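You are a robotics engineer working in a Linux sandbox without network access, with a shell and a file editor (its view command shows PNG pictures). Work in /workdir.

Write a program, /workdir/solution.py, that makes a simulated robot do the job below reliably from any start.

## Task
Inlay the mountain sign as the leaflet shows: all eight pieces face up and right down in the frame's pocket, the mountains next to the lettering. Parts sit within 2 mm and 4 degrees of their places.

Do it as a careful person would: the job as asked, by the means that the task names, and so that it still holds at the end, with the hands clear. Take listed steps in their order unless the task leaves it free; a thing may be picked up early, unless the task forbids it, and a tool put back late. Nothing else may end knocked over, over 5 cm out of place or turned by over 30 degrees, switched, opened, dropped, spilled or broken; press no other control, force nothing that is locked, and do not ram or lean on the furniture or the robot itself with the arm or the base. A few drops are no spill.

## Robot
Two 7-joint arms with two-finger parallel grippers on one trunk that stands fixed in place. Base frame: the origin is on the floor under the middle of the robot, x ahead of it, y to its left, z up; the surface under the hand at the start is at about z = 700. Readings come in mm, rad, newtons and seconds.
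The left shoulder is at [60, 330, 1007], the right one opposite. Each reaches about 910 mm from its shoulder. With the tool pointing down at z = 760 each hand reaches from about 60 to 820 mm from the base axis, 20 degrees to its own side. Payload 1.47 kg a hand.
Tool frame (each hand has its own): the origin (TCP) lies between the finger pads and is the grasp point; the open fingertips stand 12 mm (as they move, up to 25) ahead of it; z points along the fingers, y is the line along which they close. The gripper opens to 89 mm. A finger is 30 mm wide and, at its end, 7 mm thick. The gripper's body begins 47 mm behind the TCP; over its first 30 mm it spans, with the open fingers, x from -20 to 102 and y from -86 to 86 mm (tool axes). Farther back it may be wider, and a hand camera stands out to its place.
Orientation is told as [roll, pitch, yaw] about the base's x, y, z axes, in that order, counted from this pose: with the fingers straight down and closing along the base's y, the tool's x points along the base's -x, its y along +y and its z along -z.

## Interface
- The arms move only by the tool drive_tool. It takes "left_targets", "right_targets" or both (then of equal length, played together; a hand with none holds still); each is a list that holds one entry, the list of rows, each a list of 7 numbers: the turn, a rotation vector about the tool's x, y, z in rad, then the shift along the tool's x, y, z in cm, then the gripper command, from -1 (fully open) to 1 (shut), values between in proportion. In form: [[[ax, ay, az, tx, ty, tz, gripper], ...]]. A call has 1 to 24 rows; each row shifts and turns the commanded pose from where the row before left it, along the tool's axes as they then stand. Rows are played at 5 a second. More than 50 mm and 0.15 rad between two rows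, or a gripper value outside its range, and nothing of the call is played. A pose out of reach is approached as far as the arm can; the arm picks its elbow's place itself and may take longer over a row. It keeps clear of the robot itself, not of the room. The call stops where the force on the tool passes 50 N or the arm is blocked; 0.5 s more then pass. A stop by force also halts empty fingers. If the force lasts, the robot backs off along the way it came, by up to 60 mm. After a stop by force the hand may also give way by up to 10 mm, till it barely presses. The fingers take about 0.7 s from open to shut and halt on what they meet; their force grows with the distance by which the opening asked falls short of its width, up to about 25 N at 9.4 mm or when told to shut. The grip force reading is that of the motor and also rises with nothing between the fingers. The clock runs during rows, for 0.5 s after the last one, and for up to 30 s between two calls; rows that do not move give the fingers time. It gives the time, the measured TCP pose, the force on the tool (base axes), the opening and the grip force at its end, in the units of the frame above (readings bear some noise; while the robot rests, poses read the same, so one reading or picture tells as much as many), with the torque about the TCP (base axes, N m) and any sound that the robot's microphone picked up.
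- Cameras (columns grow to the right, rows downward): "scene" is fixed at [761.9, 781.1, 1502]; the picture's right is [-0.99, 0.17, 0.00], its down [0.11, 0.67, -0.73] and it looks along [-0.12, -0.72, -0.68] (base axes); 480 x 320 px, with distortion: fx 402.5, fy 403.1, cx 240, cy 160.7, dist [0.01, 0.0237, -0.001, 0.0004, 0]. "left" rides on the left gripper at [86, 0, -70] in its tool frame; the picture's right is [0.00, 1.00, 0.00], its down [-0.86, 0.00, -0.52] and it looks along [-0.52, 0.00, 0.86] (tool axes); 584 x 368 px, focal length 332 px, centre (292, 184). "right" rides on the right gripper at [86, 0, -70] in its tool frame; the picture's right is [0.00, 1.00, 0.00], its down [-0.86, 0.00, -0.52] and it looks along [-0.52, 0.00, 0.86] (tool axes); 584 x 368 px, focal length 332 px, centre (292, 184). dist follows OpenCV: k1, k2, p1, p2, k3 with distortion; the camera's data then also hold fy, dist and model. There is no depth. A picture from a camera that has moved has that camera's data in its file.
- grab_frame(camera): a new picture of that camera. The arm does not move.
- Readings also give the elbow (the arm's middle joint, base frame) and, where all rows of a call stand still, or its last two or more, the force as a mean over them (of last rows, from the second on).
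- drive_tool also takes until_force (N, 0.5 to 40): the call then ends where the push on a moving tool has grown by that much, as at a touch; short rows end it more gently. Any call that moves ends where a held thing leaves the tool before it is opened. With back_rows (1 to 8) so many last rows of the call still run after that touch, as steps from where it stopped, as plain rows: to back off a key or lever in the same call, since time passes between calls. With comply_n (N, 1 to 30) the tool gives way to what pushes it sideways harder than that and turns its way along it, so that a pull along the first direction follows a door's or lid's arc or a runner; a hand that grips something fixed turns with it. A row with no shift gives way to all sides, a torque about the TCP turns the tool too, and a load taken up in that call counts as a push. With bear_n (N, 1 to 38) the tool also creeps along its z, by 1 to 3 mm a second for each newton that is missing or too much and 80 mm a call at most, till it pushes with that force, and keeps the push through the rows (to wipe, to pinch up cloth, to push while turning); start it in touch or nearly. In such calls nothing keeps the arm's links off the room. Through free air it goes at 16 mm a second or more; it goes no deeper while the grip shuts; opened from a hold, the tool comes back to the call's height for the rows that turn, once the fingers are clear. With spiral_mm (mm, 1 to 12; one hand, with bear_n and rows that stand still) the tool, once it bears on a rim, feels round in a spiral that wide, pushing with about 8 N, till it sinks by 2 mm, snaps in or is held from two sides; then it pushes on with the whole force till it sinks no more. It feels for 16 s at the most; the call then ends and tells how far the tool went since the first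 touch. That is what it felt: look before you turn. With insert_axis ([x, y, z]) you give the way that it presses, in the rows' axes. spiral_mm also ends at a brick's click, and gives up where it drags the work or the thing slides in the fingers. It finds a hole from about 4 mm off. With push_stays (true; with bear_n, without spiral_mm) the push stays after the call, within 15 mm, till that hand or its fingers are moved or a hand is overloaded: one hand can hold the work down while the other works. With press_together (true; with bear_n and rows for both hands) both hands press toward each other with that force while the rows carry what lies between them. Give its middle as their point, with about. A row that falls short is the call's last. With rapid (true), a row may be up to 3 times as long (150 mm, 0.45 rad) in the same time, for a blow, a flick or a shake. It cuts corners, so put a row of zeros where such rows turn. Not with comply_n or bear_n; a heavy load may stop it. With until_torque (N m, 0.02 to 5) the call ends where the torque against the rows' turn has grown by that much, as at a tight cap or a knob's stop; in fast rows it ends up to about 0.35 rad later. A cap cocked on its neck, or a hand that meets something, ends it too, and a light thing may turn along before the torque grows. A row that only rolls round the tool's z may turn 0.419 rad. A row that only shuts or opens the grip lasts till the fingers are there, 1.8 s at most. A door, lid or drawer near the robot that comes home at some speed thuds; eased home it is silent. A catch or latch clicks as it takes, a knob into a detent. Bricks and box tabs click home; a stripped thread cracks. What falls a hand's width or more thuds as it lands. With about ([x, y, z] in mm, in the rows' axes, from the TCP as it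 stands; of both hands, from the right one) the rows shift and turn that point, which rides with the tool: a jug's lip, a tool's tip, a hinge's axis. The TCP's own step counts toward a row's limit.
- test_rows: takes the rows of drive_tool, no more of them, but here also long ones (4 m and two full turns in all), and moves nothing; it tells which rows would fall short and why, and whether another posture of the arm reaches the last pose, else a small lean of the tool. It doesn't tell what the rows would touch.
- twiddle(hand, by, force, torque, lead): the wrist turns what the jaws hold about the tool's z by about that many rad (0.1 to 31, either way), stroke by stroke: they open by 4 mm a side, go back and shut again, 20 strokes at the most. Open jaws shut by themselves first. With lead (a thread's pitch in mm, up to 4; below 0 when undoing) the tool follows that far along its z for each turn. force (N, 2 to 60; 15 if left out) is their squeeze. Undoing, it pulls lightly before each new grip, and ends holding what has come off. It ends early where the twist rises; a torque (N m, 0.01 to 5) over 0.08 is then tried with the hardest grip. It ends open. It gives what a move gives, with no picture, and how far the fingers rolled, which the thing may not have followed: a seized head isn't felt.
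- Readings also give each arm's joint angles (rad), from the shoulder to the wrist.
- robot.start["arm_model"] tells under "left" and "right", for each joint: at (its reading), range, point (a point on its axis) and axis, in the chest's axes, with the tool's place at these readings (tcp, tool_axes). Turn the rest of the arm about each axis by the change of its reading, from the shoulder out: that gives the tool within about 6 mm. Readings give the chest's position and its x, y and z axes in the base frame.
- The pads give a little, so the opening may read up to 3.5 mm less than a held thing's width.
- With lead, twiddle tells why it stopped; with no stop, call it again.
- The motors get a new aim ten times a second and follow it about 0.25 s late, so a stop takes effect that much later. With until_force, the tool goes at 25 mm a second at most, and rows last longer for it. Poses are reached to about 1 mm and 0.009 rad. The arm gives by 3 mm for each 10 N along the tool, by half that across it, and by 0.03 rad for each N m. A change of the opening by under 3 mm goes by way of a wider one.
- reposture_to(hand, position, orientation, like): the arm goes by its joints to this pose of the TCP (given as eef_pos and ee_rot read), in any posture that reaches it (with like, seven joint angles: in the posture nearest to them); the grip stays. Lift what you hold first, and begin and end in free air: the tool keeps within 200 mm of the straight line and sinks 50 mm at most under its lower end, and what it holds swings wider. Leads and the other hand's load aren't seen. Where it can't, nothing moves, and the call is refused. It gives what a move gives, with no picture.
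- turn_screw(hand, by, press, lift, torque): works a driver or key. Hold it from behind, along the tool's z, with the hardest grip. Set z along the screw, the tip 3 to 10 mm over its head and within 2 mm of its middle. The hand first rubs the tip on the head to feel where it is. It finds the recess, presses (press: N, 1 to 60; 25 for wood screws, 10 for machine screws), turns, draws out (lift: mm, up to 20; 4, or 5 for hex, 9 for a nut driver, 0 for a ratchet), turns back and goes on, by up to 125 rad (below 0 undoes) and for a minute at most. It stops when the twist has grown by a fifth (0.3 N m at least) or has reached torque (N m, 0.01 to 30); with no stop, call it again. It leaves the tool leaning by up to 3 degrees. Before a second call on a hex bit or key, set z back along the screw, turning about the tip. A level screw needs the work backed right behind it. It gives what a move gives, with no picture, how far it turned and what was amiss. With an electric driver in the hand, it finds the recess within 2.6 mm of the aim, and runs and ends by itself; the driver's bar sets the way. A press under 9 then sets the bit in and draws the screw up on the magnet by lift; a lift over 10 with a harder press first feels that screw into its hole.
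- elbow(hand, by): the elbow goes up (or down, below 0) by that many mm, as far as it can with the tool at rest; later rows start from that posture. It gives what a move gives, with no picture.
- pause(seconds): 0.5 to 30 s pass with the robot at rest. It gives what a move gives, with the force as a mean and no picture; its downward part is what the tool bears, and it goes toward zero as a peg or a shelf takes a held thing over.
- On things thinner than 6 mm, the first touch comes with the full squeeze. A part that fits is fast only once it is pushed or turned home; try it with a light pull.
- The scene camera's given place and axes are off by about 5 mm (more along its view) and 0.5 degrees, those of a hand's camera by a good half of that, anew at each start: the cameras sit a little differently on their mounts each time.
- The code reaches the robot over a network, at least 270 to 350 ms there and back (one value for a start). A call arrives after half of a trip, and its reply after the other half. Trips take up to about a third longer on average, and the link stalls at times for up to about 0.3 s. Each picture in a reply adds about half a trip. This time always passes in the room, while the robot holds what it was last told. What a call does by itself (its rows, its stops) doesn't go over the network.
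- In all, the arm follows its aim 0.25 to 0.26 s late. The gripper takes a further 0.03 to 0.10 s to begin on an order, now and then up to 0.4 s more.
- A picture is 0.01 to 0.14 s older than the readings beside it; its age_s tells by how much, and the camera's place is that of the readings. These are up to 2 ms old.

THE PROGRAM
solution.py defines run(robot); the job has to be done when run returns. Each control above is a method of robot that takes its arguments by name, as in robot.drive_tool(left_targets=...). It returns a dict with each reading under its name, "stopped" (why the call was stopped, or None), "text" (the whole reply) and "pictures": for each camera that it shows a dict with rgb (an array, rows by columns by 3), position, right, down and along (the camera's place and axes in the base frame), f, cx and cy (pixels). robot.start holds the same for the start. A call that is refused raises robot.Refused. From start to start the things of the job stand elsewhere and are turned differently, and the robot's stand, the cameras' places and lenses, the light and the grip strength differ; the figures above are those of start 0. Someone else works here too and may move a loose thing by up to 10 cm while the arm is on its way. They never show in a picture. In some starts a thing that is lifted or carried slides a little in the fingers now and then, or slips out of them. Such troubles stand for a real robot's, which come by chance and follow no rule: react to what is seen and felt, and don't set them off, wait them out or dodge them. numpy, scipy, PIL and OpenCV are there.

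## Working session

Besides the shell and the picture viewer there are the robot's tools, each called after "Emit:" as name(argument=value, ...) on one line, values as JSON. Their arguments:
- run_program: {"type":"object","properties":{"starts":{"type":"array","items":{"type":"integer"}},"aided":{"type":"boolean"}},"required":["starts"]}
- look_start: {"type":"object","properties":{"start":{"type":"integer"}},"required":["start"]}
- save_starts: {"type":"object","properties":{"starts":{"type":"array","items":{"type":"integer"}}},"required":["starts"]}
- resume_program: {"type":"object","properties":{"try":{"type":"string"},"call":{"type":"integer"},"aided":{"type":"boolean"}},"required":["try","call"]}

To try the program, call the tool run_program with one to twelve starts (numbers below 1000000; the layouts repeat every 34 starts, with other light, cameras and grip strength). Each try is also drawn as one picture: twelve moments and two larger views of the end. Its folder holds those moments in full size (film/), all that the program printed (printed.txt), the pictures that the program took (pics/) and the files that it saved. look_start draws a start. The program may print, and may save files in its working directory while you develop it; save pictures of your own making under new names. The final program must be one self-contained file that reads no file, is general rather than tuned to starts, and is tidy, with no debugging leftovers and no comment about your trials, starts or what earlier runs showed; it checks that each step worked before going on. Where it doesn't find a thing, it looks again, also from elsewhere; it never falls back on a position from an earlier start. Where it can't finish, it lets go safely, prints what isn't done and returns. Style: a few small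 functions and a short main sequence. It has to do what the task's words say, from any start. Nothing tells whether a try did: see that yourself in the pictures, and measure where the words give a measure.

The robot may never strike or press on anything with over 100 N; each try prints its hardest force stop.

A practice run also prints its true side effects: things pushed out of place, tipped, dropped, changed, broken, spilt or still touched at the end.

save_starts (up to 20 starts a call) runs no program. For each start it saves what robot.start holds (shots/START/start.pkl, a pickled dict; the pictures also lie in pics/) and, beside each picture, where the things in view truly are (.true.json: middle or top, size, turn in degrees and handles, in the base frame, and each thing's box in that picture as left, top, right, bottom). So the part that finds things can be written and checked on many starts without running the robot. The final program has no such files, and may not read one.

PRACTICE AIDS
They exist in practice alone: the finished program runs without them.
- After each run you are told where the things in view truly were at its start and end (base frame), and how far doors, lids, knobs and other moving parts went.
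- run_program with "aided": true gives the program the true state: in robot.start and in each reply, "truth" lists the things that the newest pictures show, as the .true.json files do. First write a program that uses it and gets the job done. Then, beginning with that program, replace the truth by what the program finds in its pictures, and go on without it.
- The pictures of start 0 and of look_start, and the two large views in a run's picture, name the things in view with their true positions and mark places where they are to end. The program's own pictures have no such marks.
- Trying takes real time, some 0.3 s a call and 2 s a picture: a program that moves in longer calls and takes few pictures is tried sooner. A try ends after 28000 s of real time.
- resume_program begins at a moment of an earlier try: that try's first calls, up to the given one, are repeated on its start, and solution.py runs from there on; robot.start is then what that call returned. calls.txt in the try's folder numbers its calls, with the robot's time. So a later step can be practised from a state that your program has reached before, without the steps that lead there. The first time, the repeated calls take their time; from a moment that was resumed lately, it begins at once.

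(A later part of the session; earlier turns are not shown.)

```bash
cd /workdir && cat src/c_arm.py src/d_plan.py
```

```text
# ---------------------------------------------------------------- the arms

UPPER_ARM, FOREARM, FOREARM_KINK, WRIST_OFFSET, TOOL_LENGTH = 297.7, 351.2, 0.222, 76.0, 246.6
EASY_STRETCH, FULL_STRETCH, ROLL_LIMIT = 630.0, 642.0, 2.75
OPEN, SHUT = 89.0, 0.0
YAW_STEP = np.radians(0.5)          # the arm takes its aim in such steps, and in whole mm
TOUCH = 4.0                         # newtons
HIGH = 1030.0                       # the hands pass over everything at this height


def tool(azimuth, lean=0.0):
    """Fingers down, the camera looking along the azimuth, the tips swung that way by lean."""
    return turn(z=azimuth) @ turn(y=-lean) @ np.diag([-1.0, 1, -1, 1])


def fingertip(gap):
    """How far the fingertips stand ahead of the TCP: they move on arcs."""
    return np.sqrt(55 ** 2 - (gap / 2 - 9) ** 2) - 29.3


def hand_boxes(gap):
    """Boxes round the hand and its finger at y > 0, as lower and upper corners in tool axes."""
    tip, inner = fingertip(gap), gap / 2
    return np.array([[(-15, inner, tip - 17), (15, inner + 7.5, tip)],
                     [(-16, inner, tip - 45), (16, inner + 14, tip - 17)],
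                     [(-20, 0, tip - 110), (20, inner + 38, tip - 45)],
                     [(20, -20, -115), (103, 20, -47)],
                     [(-42, -55, -150), (42, 55, -77)],
                     [(-48, -48, -290), (48, 48, -150)]])


def box_distance(boxes, points):
    """Distances to the nearest box. The last two, the gripper's body and the wrist, are round."""
    radii = np.r_[np.zeros(len(boxes) - 2), 25, 48][:, None]
    beyond = np.maximum(boxes[:, None, 0] - points, points - boxes[:, None, 1])
    flat = beyond[..., :2] + radii[..., None]
    across = np.linalg.norm(np.maximum(flat, 0), axis=2) + np.minimum(flat.max(2), 0) - radii
    outside = np.hypot(np.maximum(across, 0), np.maximum(beyond[..., 2], 0))
    return (outside + np.minimum(np.maximum(across, beyond[..., 2]), 0)).min(0)


def glide(start, end, laps=0, step=40.0):
    """Poses on a straight line, eased in and out, with so many extra turns about the tool."""
    axis = np.cross(start[:3, 2], end[:3, 2])
    swing = unit(axis) * np.arctan2(np.linalg.norm(axis), start[:3, 2] @ end[:3, 2])
    spin = heading(inverse(turn(*swing) @ start) @ end) + 2 * np.pi * laps
    way = end[:3, 3] - start[:3, 3]
    rows = max(np.linalg.norm(way) / step, np.hypot(spin, np.linalg.norm(swing)) / 0.14)
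    shares = np.ones(max(1, int(np.ceil(rows))))
    shares = np.r_[0.5, shares, 0.5] if rows > 1 else shares
    poses = []
    for share in np.cumsum(shares) / shares.sum():
        pose = turn(*swing * share) @ start @ turn(z=spin * share)
        pose[:3, 3] = start[:3, 3] + way * share
        poses.append(pose)
    return poses


class Arm:
    def __init__(self, robot, side):
        self.robot, self.side = robot, side
        self.reading = robot.start
        self.gap = OPEN                     # the opening last asked for
        self.shoulder = (np.array(robot.start["chest position"])
                         + robot.start["arm_model"][side]["point"][0])
        picture = robot.start["pictures"][side]
        self.white = table_white(picture["rgb"])
        self.given_mount = inverse(self.pose) @ camera_pose(picture)
        self.mount = self.given_mount       # refined by calibrate()
        self.calibrated = False
        self.load = None                    # the piece in the fingers

    def read(self, name):
        return self.reading[f"{self.side}_{name}"]

    @property
    def pose(self):
        pose = shift(*self.read("eef_pos"))
        pose[:3, :3] = Rotation.from_euler("xyz", self.read("ee_rot")).as_matrix()
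        return pose @ tool(0)

    @property
    def roll(self):
        """The last joint's angle about the tool's z."""
        return self.read("joint angles")[6] * (1 if self.side == "right" else -1)

    @property
    def slump(self):
        """How far the arm's posture is from the one that is planned with, told by the last joint."""
        return abs(self.roll - self.posture(self.pose)[1])

    @property
    def twisted(self):
        """Whether the shoulder or the wrist is turning over."""
        angles = self.read("joint angles")
        return abs(angles[2]) > 1.2 or angles[5] < 0.15 or self.slump > 0.6

    @property
    def holding(self):
        return self.gap == SHUT and self.read("finger_gap") > 10

    @property
    def lowest(self):
        """The height of the fingertips' lowest corner."""
        tip = fingertip(self.read("finger_gap"))
        return apply(self.pose, np.array([(-15, 0, tip), (15, 0, tip)]))[:, 2].min()

    def posture(self, pose):
        """Stretch from shoulder to wrist, last joint's angle, wrist and forearm, elbow up."""
        x, _, z, tcp = pose[:3].T
        flange = tcp - TOOL_LENGTH * z
        forearm = unit(flange - self.shoulder)
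        for _ in range(3):
            outward = unit(forearm - (forearm @ z) * z)
            wrist = flange - WRIST_OFFSET * outward
            stretch = np.linalg.norm(wrist - self.shoulder)
            line = (wrist - self.shoulder) / stretch
            cosine = (stretch ** 2 + FOREARM ** 2 - UPPER_ARM ** 2) / (2 * stretch * FOREARM)
            bend = np.arccos(min(cosine, 1)) + FOREARM_KINK
            forearm = line * np.cos(bend) - unit([0, 0, 1] - line * line[2]) * np.sin(bend)
        return stretch, np.arctan2(-outward @ pose[:3, 1], outward @ x), wrist, forearm

    def reaches(self, pose, limit=EASY_STRETCH):
        stretch, roll, _, forearm = self.posture(pose)
        parts = apply(pose, np.array([(0, 0, 0), (100, 0, -80), (0, 0, -TOOL_LENGTH)]))
        return (260 < stretch < limit and abs(roll) < ROLL_LIMIT and forearm @ pose[:3, 2] < 0.93
                and parts[:, 0].min() > self.shoulder[0] + 140)

    def line(self, start, roll, end, step=40.0):
        """A glide that turns the way the last joint allows, and that joint's angle at its end."""
        rolls = np.unwrap([roll] + [self.posture(p)[1] for p in [start] + glide(start, end)])
        final = self.posture(end)[1]
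        return glide(start, end, round((final - rolls[-1]) / (2 * np.pi)), step), final

    def rows(self, poses):
        grip = 1 - 2 * self.gap / OPEN
        steps = [inverse(a) @ b for a, b in zip([self.pose] + poses, poses)]
        return [[*map(float, rotvec(s)), *map(float, s[:3, 3] / 10), float(grip)] for s in steps]

    def can_follow(self, legs):
        """Ask the robot whether it gets through these paths, one after the other."""
        each = 24 // len(legs)
        poses = [leg[k] for leg in legs
                 for k in np.unique(np.linspace(-1, len(leg) - 1, each + 1)[1:].clip(0).astype(int))]
        reply = self.robot.test_rows(**{f"{self.side}_targets": [self.rows(poses)]})
        return "short" not in reply["text"]

    def drive(self, poses, rest=0, **options):
        """Go through the poses. Returns why the robot stopped early, or None."""
        rows = self.rows(poses + poses[-1:] * rest)
        for first in range(0, len(rows), 24):
            targets = {f"{self.side}_targets": [rows[first:first + 24]]}
            self.reading = self.robot.drive_tool(**targets, **options)
            if self.load and ("left the tool" in (self.reading["stopped"] or "") or not self.holding):
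                self.load.pose = self.pose @ inverse(self.load.grasp)
                self.load.pose[2, 3] = TABLE
                name, self.load = self.load.name, None
                raise Trouble(f"the {name} slipped out of the fingers")
            if self.reading["stopped"]:
                break
        return self.reading["stopped"]

    def follow(self, poses, **options):
        """Go through free air."""
        start = self.pose
        stopped = self.drive(poses, rest=2, **options)
        if stopped and options:
            passed = np.argmin([np.dot(apart(self.pose, pose), (1, 200)) for pose in poses])
            self.drive(glide(self.pose, ([start, start] + poses)[passed]))
        if stopped or apart(self.pose, poses[-1])[0] > 10 or apart(self.pose, poses[-1])[1] > 0.08:
            raise Trouble(stopped or f"the {self.side} arm fell short")

    def raise_elbow(self):
        if self.slump > 0.2:
            self.reading = self.robot.elbow(hand=self.side, by=200)

    def unwind(self, pose):
        """Go by the joints to a pose with the fingers down just ahead of the shoulder."""
        roll = self.posture(pose)[1] * (1 if self.side == "right" else -1)
        self.reading = self.robot.reposture_to(
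            hand=self.side, position=pose[:3, 3].tolist(), like=[0, -0.8, 0, 2.5, 0, 1.5, float(roll)],
            orientation=[0, 0, float(heading(pose @ tool(0)))])

    def move(self, pose, step=15.0):
        self.follow(glide(self.pose, pose, step=step))

    def feel(self, pose, force, step=4.0):
        """Go slowly toward a pose and stop at a touch. Returns whether something stopped it."""
        return bool(self.drive(glide(self.pose, pose, step=step), until_force=force))

    def settle(self, pose):
        """Bring what is under the fingertips as near as the arm's whole steps allow."""
        below = np.array([0, 0, 35.0])
        for _ in range(3):
            now = self.pose
            yaw = YAW_STEP * np.round(0.85 * heading(pose @ inverse(now)) / YAW_STEP)
            now[:3, :3] = turn(z=yaw)[:3, :3] @ now[:3, :3]
            step = np.round((apply(pose, below) - apply(now, below)) * [0.85, 0.85, 0.75])
            if not (yaw or step.any()):
                break
            self.drive([shift(*step) @ now])

    def grip(self, gap):
        self.gap, self.load = gap, None
        self.drive([self.pose], rest=1)

    def look(self):
        return View(self, self.robot.grab_frame(camera=self.side)["pictures"][self.side])


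# ---------------------------------------------------------------- planning

PINCH, DEEP = 6.0, 12.0             # how far below a piece's face the fingertips grip
WIDTH = STRIP - 2 * KERF
LIFT = 33.0                         # pieces are carried low, just clear of the others


class Bench:
    """What is known of the work place, and which arm is at work."""

    def __init__(self, robot):
        self.arms = [Arm(robot, "left"), Arm(robot, "right")]
        self.frame = Frame()
        self.pieces = [Piece(strip, sky) for sky in (False, True) for strip in range(4)]
        self.others = np.zeros((0, 3))      # points on everything else that stands up
        self.ground = []                    # places where things were seen to lie on the table
        self.failed = []                    # poses of the hand at which a grasp went wrong
        self.active = self.plan = None
        self.surveyed = False
        self.refresh()

    @property
    def inlaid(self):
        return [piece for piece in self.pieces if piece.inlaid]

    @property
    def level(self):
        """The table's height."""
        return TABLE if self.frame.pose is None else self.frame.pose[2, 3]

    def refresh(self, without=None):
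        """Gather the points that the hand has to keep clear of, each with a margin."""
        for piece in self.inlaid:
            piece.pose = self.frame.pose @ piece.slot
        things = [t for t in [self.frame, *self.pieces] if t.pose is not None and t is not without]
        known = np.concatenate([np.zeros((0, 3))] + [apply(t.pose, t.skin) for t in things])
        self.points = np.r_[known, self.others]
        self.margins = np.r_[np.zeros(len(known)), np.clip((self.others[:, 2] - TABLE) / 30, 0, 3)]
        self.tree = cKDTree(self.points)
        self.relief = Relief(things, self.level)

    def clearance(self, arm, pose, gap, load=None, above=0.0):
        """Free distance round the hand, its forearm and its load (points in tool axes)."""
        boxes = hand_boxes(gap)
        up = pose[2, :3] * [1, 0, 1] - [0, abs(pose[2, 1]), 0]
        heights = np.minimum(boxes[:, 0] * up, boxes[:, 1] * up).sum(1) + pose[2, 3] - TABLE
        _, _, wrist, forearm = arm.posture(pose)
        links = wrist - np.outer([0, 70, 140, 210], forearm)
        free = min(30.0, 10 * (heights[:2].min() - 1), heights[2:].min() - 5,
                   self.tree.query(links, distance_upper_bound=99)[0].min() - 68)
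        if load is not None:
            distance, index = self.tree.query(apply(pose, load))
            ease = np.where(self.points[index, 2] < TABLE + 42, 3, 1)
            free = min(free, (ease * (distance - 3)).min(), apply(pose, load)[:, 2].min() - TABLE)
        local = apply(inverse(pose), self.points)
        local[:, 1] = np.abs(local[:, 1])
        near = ((local > boxes[:, 0].min(0) - 30) & (local < boxes[:, 1].max(0) + 30)).all(axis=1)
        near &= self.points[:, 2] > above
        if near.any():
            free = min(free, (box_distance(boxes, local[near]) - self.margins[near]).min())
        return free

    def crowding(self, arm, pose, gap):
        """A cost for having the hand near something tall."""
        return max(0, 20 - self.clearance(arm, pose, gap, above=TABLE + 42)) / 10


def raised(arm, pose, height):
    """The pose lifted to a height, and drawn toward the shoulder as far as the arm needs."""
    pose = shift(z=max(0, height - pose[2, 3])) @ pose
    inward = unit((arm.shoulder - pose[:3, 3]) * [1, 1, 0])
    for _ in range(40):
        if arm.posture(pose)[0] < FULL_STRETCH:
            break
        pose = shift(*inward * 8) @ pose
    return pose


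def detours(arm, start, end):
    """Lists of stops between two poses: straight, then ever higher and farther drawn back."""
    yield [start, end]
    low = max(start[2, 3], end[2, 3])
    for height in np.unique(np.minimum(low + np.r_[0, 10, 25:400:35], HIGH)):
        for back in ((0, 0), (70, 0), (0, 70), (140, 0), (0, 140), (140, 140)):
            stops = [pose @ shift(z=-by) for pose, by in zip((start, end), back)]
            if max(pose[2, 3] for pose in stops) <= height + 70:
                yield [start, *(raised(arm, pose, height) for pose in stops), end]


def route(bench, arm, start, roll, end, gap, load=None):
    """The lowest clear way between two poses as a list of poses, and whether even that is tight."""
    wanted = min([18] + [bench.clearance(arm, p, gap, load) for p in (start, end)]) - 2
    best, aligned = (-np.inf, None), arm.posture(start)[3] @ start[:3, 2]
    for stops in detours(arm, start, end):
        path, angle, free = [], roll, wanted
        for a, b in zip(stops, stops[1:]):
            if np.abs(a - b).max() > 1e-3:
                leg, angle = arm.line(a, angle, b, step=40.0 if load is None else 30.0)
                path += leg
        for pose in path:
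            if arm.posture(pose)[3] @ pose[:3, 2] > max(0.96, aligned):
                free = -np.inf              # the wrist would turn over
            if free > best[0]:
                free = min(free, bench.clearance(arm, pose, gap, load))
        if free == wanted:
            return path or [end], False
        best = max(best, (free, path), key=lambda way: way[0])
    return best[1], best[0] < min(wanted, 2) - 1


def sidesteps(arm, pose):
    """Three poses a little apart, for seeing in depth."""
    right, down = (pose @ arm.mount)[:3, :2].T
    outward = pose[:3, 3] - arm.shoulder
    return [shift(*65 * step) @ pose
            for step in (np.zeros(3), down * np.sign(down[2]), right * -np.sign(right @ outward))]


def stations(bench, view, count=7):
    """High poses of a hand from which the space round the frame is best seen, taken together."""
    arm, view, middle = view.arm, copy.copy(view), bench.frame.pose[:3, 3]
    space = np.mgrid[-360:361:60, -360:361:60, 0:281:140].reshape(3, -1).T
    space = space[np.hypot(*space[:, :2].T) < 385] + middle
    poses, merits = [], []
    for x, y, azimuth, lean in itertools.product(range(-400, 1, 100), range(-300, 301, 100),
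                                                 np.arange(12) * np.pi / 6, (-0.3, 0.1, 0.45, 0.75)):
        steps = sidesteps(arm, shift(middle[0] + x, middle[1] + y, HIGH) @ tool(azimuth, lean))
        if not all(arm.reaches(pose, EASY_STRETCH - 30) for pose in steps):
            continue
        sight = space - (steps[0] @ arm.mount)[:3, 3]
        distance = np.linalg.norm(sight, axis=1)
        merit = np.minimum(1, 450 / distance) * (distance > 220)
        merit *= np.where(space[:, 2] > middle[2], 1, -1.5 * sight[:, 2] / distance)
        for view.hand in steps:
            merit *= view.shows(view.project(np.eye(4), space), 12)
        poses.append(steps[0])
        merits.append(merit)
    chosen = []
    for _ in range(count):
        covered = np.max([np.zeros(len(space))] + [merits[k] for k in chosen], axis=0)
        chosen.append(np.maximum(merits, covered).sum(1).argmax())
    return sorted((poses[k] for k in chosen), key=lambda pose: arm.posture(pose)[1] * -np.sign(arm.roll))


def viewpoints(bench, arm, target, distance, roll=None, lean=0.0, lowest=TABLE + 60):
    """Hand poses with the camera aimed at a point, those near this roll and lean first."""
    roll, found = arm.roll if roll is None else roll, []
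    for azimuth, extra in itertools.product(np.radians(np.arange(0, 360, 15)),
                                            (0, -0.2, 0.2, -0.4, 0.4)):
        pose = tool(azimuth, lean + extra)
        pose = shift(*target - apply(pose @ arm.mount, np.array([0, 0, distance]))) @ pose
        if arm.reaches(pose, EASY_STRETCH - 15) and pose[2, 3] > lowest:
            found.append((abs(arm.posture(pose)[1] - roll) + 5 * abs(extra), pose))
    return (pose for _, pose in sorted(found, key=lambda f: f[0])
            if bench.clearance(arm, pose, OPEN) > 25)


def touching(bench, arm, point):
    """The handiest clear pose of the hand with the shut fingertips on a point."""
    found = []
    for azimuth, lean in itertools.product(np.arange(16) * np.pi / 8, (0, 0.15, -0.15, 0.3, -0.3)):
        pose = tool(heading(bench.frame.pose) + azimuth, lean)
        tip = np.array([12 * np.sign(lean), 0, fingertip(SHUT)])
        pose = shift(*point - apply(pose, tip) + [0, 0, 3 * np.sin(abs(lean))]) @ pose
        if arm.reaches(pose, EASY_STRETCH + 5) and arm.reaches(shift(z=40) @ pose, FULL_STRETCH):
            found.append((abs(arm.posture(pose)[1] - arm.roll) + 4 * abs(lean), pose))
    for _, pose in sorted(found, key=lambda f: f[0]):
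        if bench.clearance(arm, pose, SHUT, above=point[2] + 3) > 2:
            return pose
    raise Trouble("no room for the fingertips")


def pad_points(width, azimuth, lean, depth):
    """Tool pose that puts the pads' lowest corner so deep under z = 0, and the pad under z = 0."""
    pad = np.mgrid[-15:15.1:1.0, 0:1, -30:0.1:0.5].reshape(3, -1).T + [0, 0, fingertip(width)]
    pose = tool(azimuth, lean)
    pad = apply(pose, pad)
    rise = -depth - pad[:, 2].min()
    return shift(z=rise) @ pose, pad[pad[:, 2] + rise < 0]


def pinch(piece, azimuth, lean):
    """Tool pose in a piece's axes for a grip on the top of its two parallel sides.

    The fingers then fit over the neighbours: they stay short of the piece's underside by more
    than the pocket is shallower than it, and beside a sky piece they stay behind the peaks.
    """
    pose, pad = pad_points(WIDTH, azimuth, lean, PINCH)
    ys = np.sort(piece.outline[:, 1])
    if piece.sky:
        along = ys[1] + 4 - pad_points(WIDTH, azimuth, lean, DEEP)[1][:, 1].min()
    else:
        along = min(0, ys[2] - 14) - pad[:, 1].mean()
    across = (piece.outline[:, 0].min() + piece.outline[:, 0].max()) / 2
    return shift(across, along, piece.height) @ pose


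def jaws(piece):
    """Lines along which a piece can be squeezed: direction, middle, its depth, width and strain."""
    half = piece.height / 2
    yield np.array([0, 0, 1.0]), np.array([0, 0, half]), DEEP + 7, piece.height, 0.0
    square = [np.arctan2(*(b - a)[::-1]) % np.pi for a, b, _ in sides(piece.outline)]
    for azimuth in np.unique(np.round(np.r_[square, np.arange(24) * np.pi / 24], 5)):
        along, across = apply(turn(z=-azimuth), at_height(piece.outline, 0)).T[:2]
        width = np.ptp(across)
        one, other = along[across < across.min() + 0.01], along[across > across.max() - 0.01]
        low, high = max(one.min(), other.min()), min(one.max(), other.max())
        if low - high < 0.25 * width and width < OPEN - 9:
            strain = 0.4 * (4 - len(one) - len(other)) + 4 * max(0, low - high) / width
            spots = [((low + high) / 2, 0)]
            if high - low > 16:             # parallel sides: also at either end, and by the very top
                spots = itertools.product((np.clip(0, low + 8, high - 8), low + 2, high - 2),
                                          (0, DEEP - PINCH))
            for spot, higher in spots:
                middle = apply(turn(z=azimuth), np.array([spot, across.min() + width / 2, half]))
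                yield (turn(z=azimuth)[:3, 1], middle, half + higher, width,
                       strain + abs(spot) / 25 + higher / 4)


def holds(piece):
    """Deep grips from above on a piece as it lies: the tool's pose in its axes, width and strain."""
    up = piece.pose[2, :3]
    for line, middle, depth, width, strain in jaws(piece):
        steep = line @ up
        if abs(steep) < 0.7:
            top, axes = unit(up - steep * line), np.eye(4)
            axes[:3] = np.c_[np.cross(line, top), line, top, middle + depth * top]
            for flip, lean in itertools.product((0, np.pi), np.radians(np.arange(-45, 46, 5))):
                pose, pad = pad_points(width, flip, lean, DEEP + 4 * abs(lean))
                yield (axes @ shift(*-pad[:, :2].mean(0)) @ pose, width,
                       strain + 2 * abs(lean) + 2 * abs(steep))


def attitudes(piece):
    """How a piece may be let go, and the cost: flat, leaning to fall face up, on a side, as it is."""
    yield np.eye(4), 0.0
    for angle, cost, least in ((0.7, 3.0, 0.3), (np.pi / 2, 6.0, 2.0)):
        if slant(piece.pose) > least:
            yield from ((turn(-angle * y, angle * x), cost) for _, _, (x, y) in sides(piece.outline))
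    if slant(piece.pose) > 1.2:
        yield turn(*rotvec(piece.pose)), 12.0


class Plan:
    """One pick and place: the tool's pose in the piece's axes, and where the piece is to go."""

    def __init__(self, arm, grasp, width, cost, limit, goal=None):
        self.arm, self.grasp, self.width, self.cost, self.limit = arm, grasp, width, cost, limit
        self.goal = goal                    # a pose on the table, or None for its slot
        self.gap = self.origin = None       # the fingers' opening, and where the piece was taken


def hover(pose):
    """Where the hand waits before a grasp: back along the fingers, with the piece in view."""
    return pose @ shift(z=-60)


def lifted(pose):
    """Where the hand carries a piece that it takes up or lays down at this pose."""
    return pose @ shift(z=LIFT / pose[2, 2])


def overhead(arm, pose):
    """Where the hand comes down from to reach this pose over the frame."""
    return raised(arm, pose, pose[2, 3] + LIFT)


def room_to_grasp(bench, plan, place):
    """The best opening of the fingers for a piece at a place, and the clearance with it."""
    pose, best = place @ plan.grasp, (-np.inf, None)
    if not (plan.arm.reaches(pose, plan.limit) and plan.arm.reaches(hover(pose), plan.limit)):
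        return best
    if any(np.less(apart(pose, other), (8, 0.12)).all() for other in bench.failed):
        return best
    for spare in (9.0, 6.0, 3.5):
        gap = min(OPEN, plan.width + 2 * spare)
        free = (gap - plan.width) / 2 - 1
        for back in (0, 30, 60):
            if free > max(best[0], 0):
                free = min(free, bench.clearance(plan.arm, pose @ shift(z=-back), gap))
        best = max(best, (free, gap))
        if not -7 < free < 5:
            break
    return best


def slot_plans(bench, piece):
    """Pinches with which an arm can put a piece into its slot, the most comfortable first."""
    plans = []
    for arm, azimuth, lean in itertools.product(bench.arms, (np.pi / 2, -np.pi / 2),
                                                np.radians(np.arange(-20, 21, 4))):
        grasp = pinch(piece, azimuth, lean)
        pose = bench.frame.pose @ piece.slot @ grasp
        if not (arm.reaches(pose, EASY_STRETCH + 5) and arm.reaches(shift(z=40) @ pose, FULL_STRETCH)):
            continue
        crowding = bench.crowding(arm, pose, WIDTH + 10)
        if crowding < 1.6:
            cost = (12 * lean ** 2 + 2 * abs(lean) + max(0, arm.posture(pose)[0] - 600) / 50
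                    + crowding + 0.4 * (arm is not bench.active) + 0.3 * (not arm.calibrated))
            plans.append(Plan(arm, grasp, WIDTH, cost, EASY_STRETCH + 5))
    return sorted(plans, key=lambda p: p.cost)


def direct_plans(bench, piece):
    """Ways to take a piece from where it lies straight into its slot."""
    plans, possible = [], slot_plans(bench, piece) if slant(piece.pose) < 0.05 else []
    for plan in possible:
        if plan.cost > possible[0].cost + 1.5:
            break
        free, plan.gap = room_to_grasp(bench, plan, piece.pose)
        if free >= 2:
            rolls = [plan.arm.posture(place @ plan.grasp)[1]
                     for place in (piece.pose, bench.frame.pose @ piece.slot)]
            extra = (max(0, 5 - free) / 5 + 0.1 * abs(rolls[0] - rolls[1])
                     + bench.crowding(plan.arm, piece.pose @ plan.grasp, plan.gap))
            plans.append((plan.cost + extra, plan))
    return [plan for _, plan in sorted(plans, key=lambda p: p[0])]


def astray(bench, spot):
    """How far a spot lies outside the part of the table on which the things were found."""
    hull = cv2.convexHull(np.array(bench.ground, np.float32))
    return max(0, -cv2.pointPolygonTest(hull, tuple(map(float, spot)), True))


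def free_spots(bench):
    """Points of that part of the table, the roomiest first."""
    (x0, y0), (x1, y1) = np.min(bench.ground, axis=0), np.max(bench.ground, axis=0)
    spots = np.array([spot for spot in np.mgrid[x0:x1:12, y0:y1:12].reshape(2, -1).T
                      if astray(bench, spot) < 5])
    room = cKDTree(bench.points[:, :2]).query(spots)[0]
    chosen = []
    for spot in spots[np.argsort(-room)][:(room > 30).sum()]:
        if all(np.linalg.norm(spot - other) > 30 for other in chosen):
            chosen.append(spot)
    return chosen[:12]


def resting_place(bench, piece, plan):
    """Where a piece held by this plan can be laid so that it can be inlaid from there."""
    onward, best = slot_plans(bench, piece)[:8], (np.inf, None)
    ground = cKDTree(bench.points[:, :2])
    for (attitude, effort), spot, extra in itertools.product(
            attitudes(piece), free_spots(bench), (0, -0.5, 0.5, -1, 1, -2, 2, np.pi)):
        flat = shift(*spot, bench.level) @ turn(z=heading(bench.frame.pose) + extra)
        place = flat @ shift(z=-apply(attitude, piece.corners)[:, 2].min()) @ attitude
        margin = ground.query(apply(flat, piece.skin)[:, :2])[0].min()
        cost = effort + 0.3 * abs(extra) + max(0, 25 - margin) / 15
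        if margin < 8 or cost >= best[0] or room_to_grasp(bench, plan, place)[0] < 4:
            continue
        then = next((p for p in onward if room_to_grasp(bench, p, flat)[0] >= 4), None)
        cost += then.cost - onward[0].cost if then else 5
        best = min(best, (cost, place), key=lambda b: b[0])
    return best[1]


def fetch_plans(bench, piece):
    """Ways to bring a piece from an awkward place to a better one on the table."""
    plans = []
    for arm, (grasp, width, strain) in itertools.product(bench.arms, list(holds(piece))):
        effort = min((cost for attitude, cost in attitudes(piece) if (attitude @ grasp)[2, 2] < -0.62),
                     default=np.inf)
        plan = Plan(arm, grasp, width, strain + effort, FULL_STRETCH)
        free, plan.gap = room_to_grasp(bench, plan, piece.pose)
        if free > 0 and effort < np.inf:
            plan.cost += (max(0, 6 - free) / 2 + 0.3 * (arm is not bench.active)
                          + bench.crowding(arm, piece.pose @ grasp, plan.gap) / 2
                          + max(0, arm.posture(piece.pose @ grasp)[0] - 615) / 30)
            plans.append(plan)
    for plan in sorted(plans, key=lambda p: p.cost)[:15]:
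        plan.goal = resting_place(bench, piece, plan)
        if plan.goal is not None:
            yield plan


def way_out(bench, piece):
    """The short slide that leaves a piece with the most room round it."""
    body = apply(piece.pose, piece.shell)
    walls = cKDTree(bench.points[bench.points[:, 2] > body[:, 2].min() + 3, :2])
    middle, best = body.mean(0)[:2], (0, np.zeros(2))
    for angle in np.arange(16) * np.pi / 8:
        before = 0
        for step in np.outer(np.arange(0, 41, 5), [np.cos(angle), np.sin(angle)]):
            distance = walls.query(body[:, :2] + step, distance_upper_bound=30)[0].clip(0, 30)
            room = distance.mean() + distance.min()
            if room < before - 0.5 or astray(bench, middle + step) > max(10, astray(bench, middle)):
                break
            best, before = max(best, (room, step), key=lambda b: b[0]), max(before, room)
    return best[1]
```

```bash
cd /workdir && cat src/e_job.py
```

```text
# ---------------------------------------------------------------- looking round

def way_to(bench, arm, pose):
    if arm.load is None:
        return route(bench, arm, arm.pose, arm.roll, pose, arm.gap)
    load = apply(inverse(arm.load.grasp), arm.load.shell)
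    return route(bench, arm, arm.pose, arm.roll, pose, arm.read("finger_gap"), load)


def travel(bench, arm, pose):
    """Go to a pose, feeling the way if it is tight."""
    path, tight = way_to(bench, arm, pose)
    if path is None:
        raise Trouble(f"no way for the {arm.side} arm")
    arm.follow(path, **{"until_force": 1.5 * TOUCH} if tight else {})
    arm.raise_elbow()


def try_travel(bench, arm, pose):
    """Go to a pose if there is a clear way and the robot says that it gets through."""
    path, tight = way_to(bench, arm, pose)
    if tight or not arm.can_follow([path]):
        return False
    arm.follow(path)
    arm.raise_elbow()
    return True


def rise(bench, arm):
    if arm.pose[2, 3] < HIGH - 10:
        travel(bench, arm, raised(arm, arm.pose, HIGH))


def park(bench, arm):
    """Take a hand up and back to its shoulder, out of the other's way."""
    place = shift(arm.shoulder[0] + 250, arm.shoulder[1] * 1.05, HIGH + 10)
    poses = [place @ tool(azimuth) for azimuth in np.radians(np.arange(0, 360, 10))]
    pose = min(filter(arm.reaches, poses), key=lambda p: abs(arm.posture(p)[1] - arm.roll))
    if arm.twisted:
        top = raised(arm, arm.pose, HIGH)
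        arm.drive(way_to(bench, arm, top)[0] or glide(arm.pose, top))
        if arm.pose[2, 3] < HIGH - 40:
            raise Trouble(f"the {arm.side} arm does not come up")
        arm.unwind(pose)
    elif apart(arm.pose, place)[0] > 30:
        if not bench.surveyed:
            rise(bench, arm)
        travel(bench, arm, pose)


def use(bench, arm):
    if bench.active is not arm:
        park(bench, next(other for other in bench.arms if other is not arm))
        bench.active = arm
    arm.raise_elbow()
    if arm.twisted:
        park(bench, arm)
    if not bench.surveyed:
        rise(bench, arm)


def look_at(bench, arm, target, distance, unlike=(), **wishes):
    """A view of a point from the first new viewpoint that the arm gets to, in a list."""
    poses = (pose for pose in viewpoints(bench, arm, target, distance, **wishes)
             if all(apart(pose @ arm.mount, view.camera)[0] > 70 for view in unlike))
    if any(try_travel(bench, arm, pose) for pose in itertools.islice(poses, 0, 30, 2)):
        return [arm.look()]
    return []


def nearest_arm(bench, point):
    return min(bench.arms, key=lambda arm: np.linalg.norm(point - arm.shoulder))


def find_frame(bench, views):
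    """Look for the frame in these views, then from high over the rest of the table."""
    sweep = iter([(550, 150), (550, -150), (550, 400), (700, 0), (400, 0), (550, -400)])
    spread = FLAT if bench.surveyed else LEVEL
    while True:
        found = [s for view in views for s in sightings(bench.frame, [view], bench.level, spread)]
        score, pose = max(found, key=lambda s: s[0], default=(0, None))
        log("frame", [round(s[0], 2) for s in found], pose)
        if score > 0.65 - 0.01 * len(bench.inlaid):
            bench.frame.pose = pose
            return bench.refresh()
        spot = next(sweep, None)
        if spot is None:
            raise Trouble("the frame is not in sight")
        target = np.array([*spot, TABLE])
        use(bench, nearest_arm(bench, target))
        bench.active.gap = OPEN
        views = look_at(bench, bench.active, target, 480, lowest=HIGH - 10)


def circle(bench, arm, target, distance):
    """Up to three near views of a point from different sides."""
    views, side = [], np.sign(arm.roll)
    for roll, lean, share in ((0.9, -0.2, 1.0), (1.8, 0.15, 1.0), (2.5, -0.3, 1.1)):
        views += look_at(bench, arm, target, distance * share, views, roll=side * roll, lean=lean)
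    return views


def touch(bench, arm, point, above):
    """Feel down onto a point with the shut fingertips. Returns how much higher they stop."""
    pose = touching(bench, arm, point)
    arm.gap = SHUT
    travel(bench, arm, shift(z=above) @ pose)
    arm.feel(shift(z=-9) @ pose, TOUCH, step=2.0)
    log("touched", arm.pose[2, 3] - pose[2, 3], arm.read("wrist_force"), arm.reading["stopped"])
    return arm.pose[2, 3] - pose[2, 3]


def calibrate(bench, arm, views=()):
    """Find how the camera sits on the hand, from near views of the frame and a touch on it."""
    frame, reaches = bench.frame, (16, 8, 4, 3, 2, 2)
    arm.gap = SHUT
    near = circle(bench, arm, apply(frame.pose, np.array([0, 0, RIM])), 240)
    if len(near) < 2:
        raise Trouble(f"the {arm.side} hand gets no good look at the frame")
    views = [view.behind(bench.inlaid) for view in [*views, *near]]
    pose, support = fit(frame, frame.pose, views, FLAT if bench.surveyed else LEVEL, reaches, mount=True)
    log("mount", support, pose)
    if support < 0.6:
        arm.mount = arm.given_mount
        raise Trouble("the frame does not look the same from all sides")
    frame.pose = pose
    bench.refresh()
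    if not bench.surveyed:
        height = touch(bench, arm, apply(pose, np.array([0, -64, RIM])), 20)
        arm.move(overhead(arm, arm.pose))
        if abs(height) > 5:
            raise Trouble("the frame does not feel as high as it looks")
        frame.pose, support = fit(frame, shift(z=height) @ pose, views, FLAT, reaches, mount=True)
    log("calibrated", arm.side, support, inverse(arm.given_mount) @ arm.mount, frame.pose)
    arm.calibrated = True
    return near


def ready(bench, arm):
    use(bench, arm)
    if not arm.calibrated:
        calibrate(bench, arm)


def find_pieces(bench, views, seen=()):
    """Give each other loose piece that lies flat in view the best sighting that is left for it."""
    seen = list(seen)
    found = [(score, piece, pose) for piece in bench.pieces if not piece.inlaid and piece not in seen
             for score, pose in sightings(piece, views, bench.level, FLAT)]
    for score, piece, pose in sorted(found, key=lambda f: -f[0]):
        taken = any(apart(pose, other.pose)[0] < 25 for other in seen + bench.inlaid)
        moved = piece.pose is not None and apart(pose, piece.pose)[0] > 15
        if score > (0.84 if moved else 0.72) and piece not in seen and not taken:
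            log("found", piece.name, score, pose)
            bench.ground += [pose[:2, 3]] * (piece.pose is None)
            piece.pose = pose
            seen.append(piece)
    own = [apply(t.pose, t.skin) for t in [bench.frame, *seen]]
    bench.others = bench.others[cKDTree(np.concatenate(own)).query(bench.others)[0] > 15]
    bench.refresh()


def note_obstacles(bench, scans, clouds):
    """Keep the stereo points that stand over the table, in company, and that other views confirm."""
    views, rows = [scan[0] for scan in scans], []
    for view, cloud in zip(views, clouds):
        points = apply(view.camera, cloud)
        points = points[(points[:, 2] > bench.level + 10) & (points[:, 2] < HIGH - 35)]
        rows.append(np.c_[points, witnessed(points, [other for other in views if other is not view])])
    rows = np.concatenate(rows)
    rows = rows[np.unique(np.round(rows[:, :3] / 4), axis=0, return_index=True)[1]]
    points, tree = rows[:, :3], cKDTree(rows[:, :3])
    company, shown, confirmed = np.array([(len(near), *rows[near, 3:].sum(0))
                                          for near in tree.query_ball_point(points, 20)]).reshape(-1, 3).T
    adrift = (points[:, 2] > TABLE + 120) & (tree.query_ball_point(points, 100, return_length=True) < 60)
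    own = cKDTree(apply(bench.frame.pose, bench.frame.skin)).query(points)[0] < 15
    bench.others = points[(company >= 12) & (confirmed >= 0.75 * shown) & ~adrift & ~own]
    bench.refresh()


def survey(bench):
    """Find the frame, the pieces and whatever else stands near them."""
    find_frame(bench, [arm.look() for arm in bench.arms])
    arm = nearest_arm(bench, bench.frame.pose[:3, 3])
    arm.gap = OPEN
    use(bench, arm)
    scans = [[arm.look() for step in sidesteps(arm, pose) if try_travel(bench, arm, step)]
             for pose in stations(bench, arm.look())]
    scans = [scan for scan in scans if len(scan) == 3]
    if len(scans) < 4:
        raise Trouble("too few viewpoints")
    views = [scan[0] for scan in scans]
    arm.white = table_white(np.concatenate([view.rgb for view in views]))
    clouds = [stereo(scan[0], scan[1:]) for scan in scans]
    find_frame(bench, views)
    note_obstacles(bench, scans, clouds)
    near = calibrate(bench, arm, views)
    note_obstacles(bench, scans, clouds)
    bench.ground.append(bench.frame.pose[:2, 3])
    find_pieces(bench, views + near)
    bench.surveyed = True


def overview(bench, distance):
    """Find the frame again. Returns the view that was taken of its last place, in a list."""
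    bench.refresh()
    use(bench, bench.active)
    bench.active.gap = OPEN
    views = look_at(bench, bench.active, bench.frame.pose[:3, 3], distance)
    find_frame(bench, views)
    return views


def search(bench, piece, spot):
    """Look closely round a spot. Returns whether the piece lies there."""
    target = np.r_[spot[:2], bench.level + RIM]
    arms = [arm for arm in (bench.active, *bench.arms) if list(viewpoints(bench, arm, target, 280))]
    if not arms:
        return False
    ready(bench, arms[0])
    arms[0].gap = OPEN
    views = circle(bench, arms[0], target, 280)
    if not views:
        return False
    guesses = [pose for _, pose in sightings(piece, views, bench.level, FLAT)[:2]]
    guesses += [bench.frame.pose @ piece.slot] * (not piece.pressed)
    bench.refresh(without=piece)
    merit, support, pose = locate(piece, [view.among(bench.relief) for view in views],
                                  spot[:2], bench.level, guesses)
    log("located", piece.name, merit, support, pose, None if pose is None else inverse(bench.frame.pose @ piece.slot) @ pose)
    found = bool(merit > 1.85 and support > 0.55)
    if found:
        piece.pose = pose
    find_pieces(bench, views, [piece] * found)
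    return found


def seek(bench, piece):
    """Find the frame again, then a piece: where it was last, and else all round the frame."""
    overview(bench, 380)
    spots = [apply(bench.frame.pose, 210 * np.array([np.cos(angle), np.sin(angle), 0]))
             for angle in np.arange(6) * np.pi / 3 - np.pi / 2]
    spots.insert(0, bench.frame.pose[:3, 3])
    for spot in spots if piece.pose is None else [piece.pose[:3, 3], *spots]:
        last = piece.pose
        if search(bench, piece, spot) or (piece.pose is not last and search(bench, piece, piece.pose[:3, 3])):
            return
    raise Trouble(f"the {piece.name} is not in sight")
```

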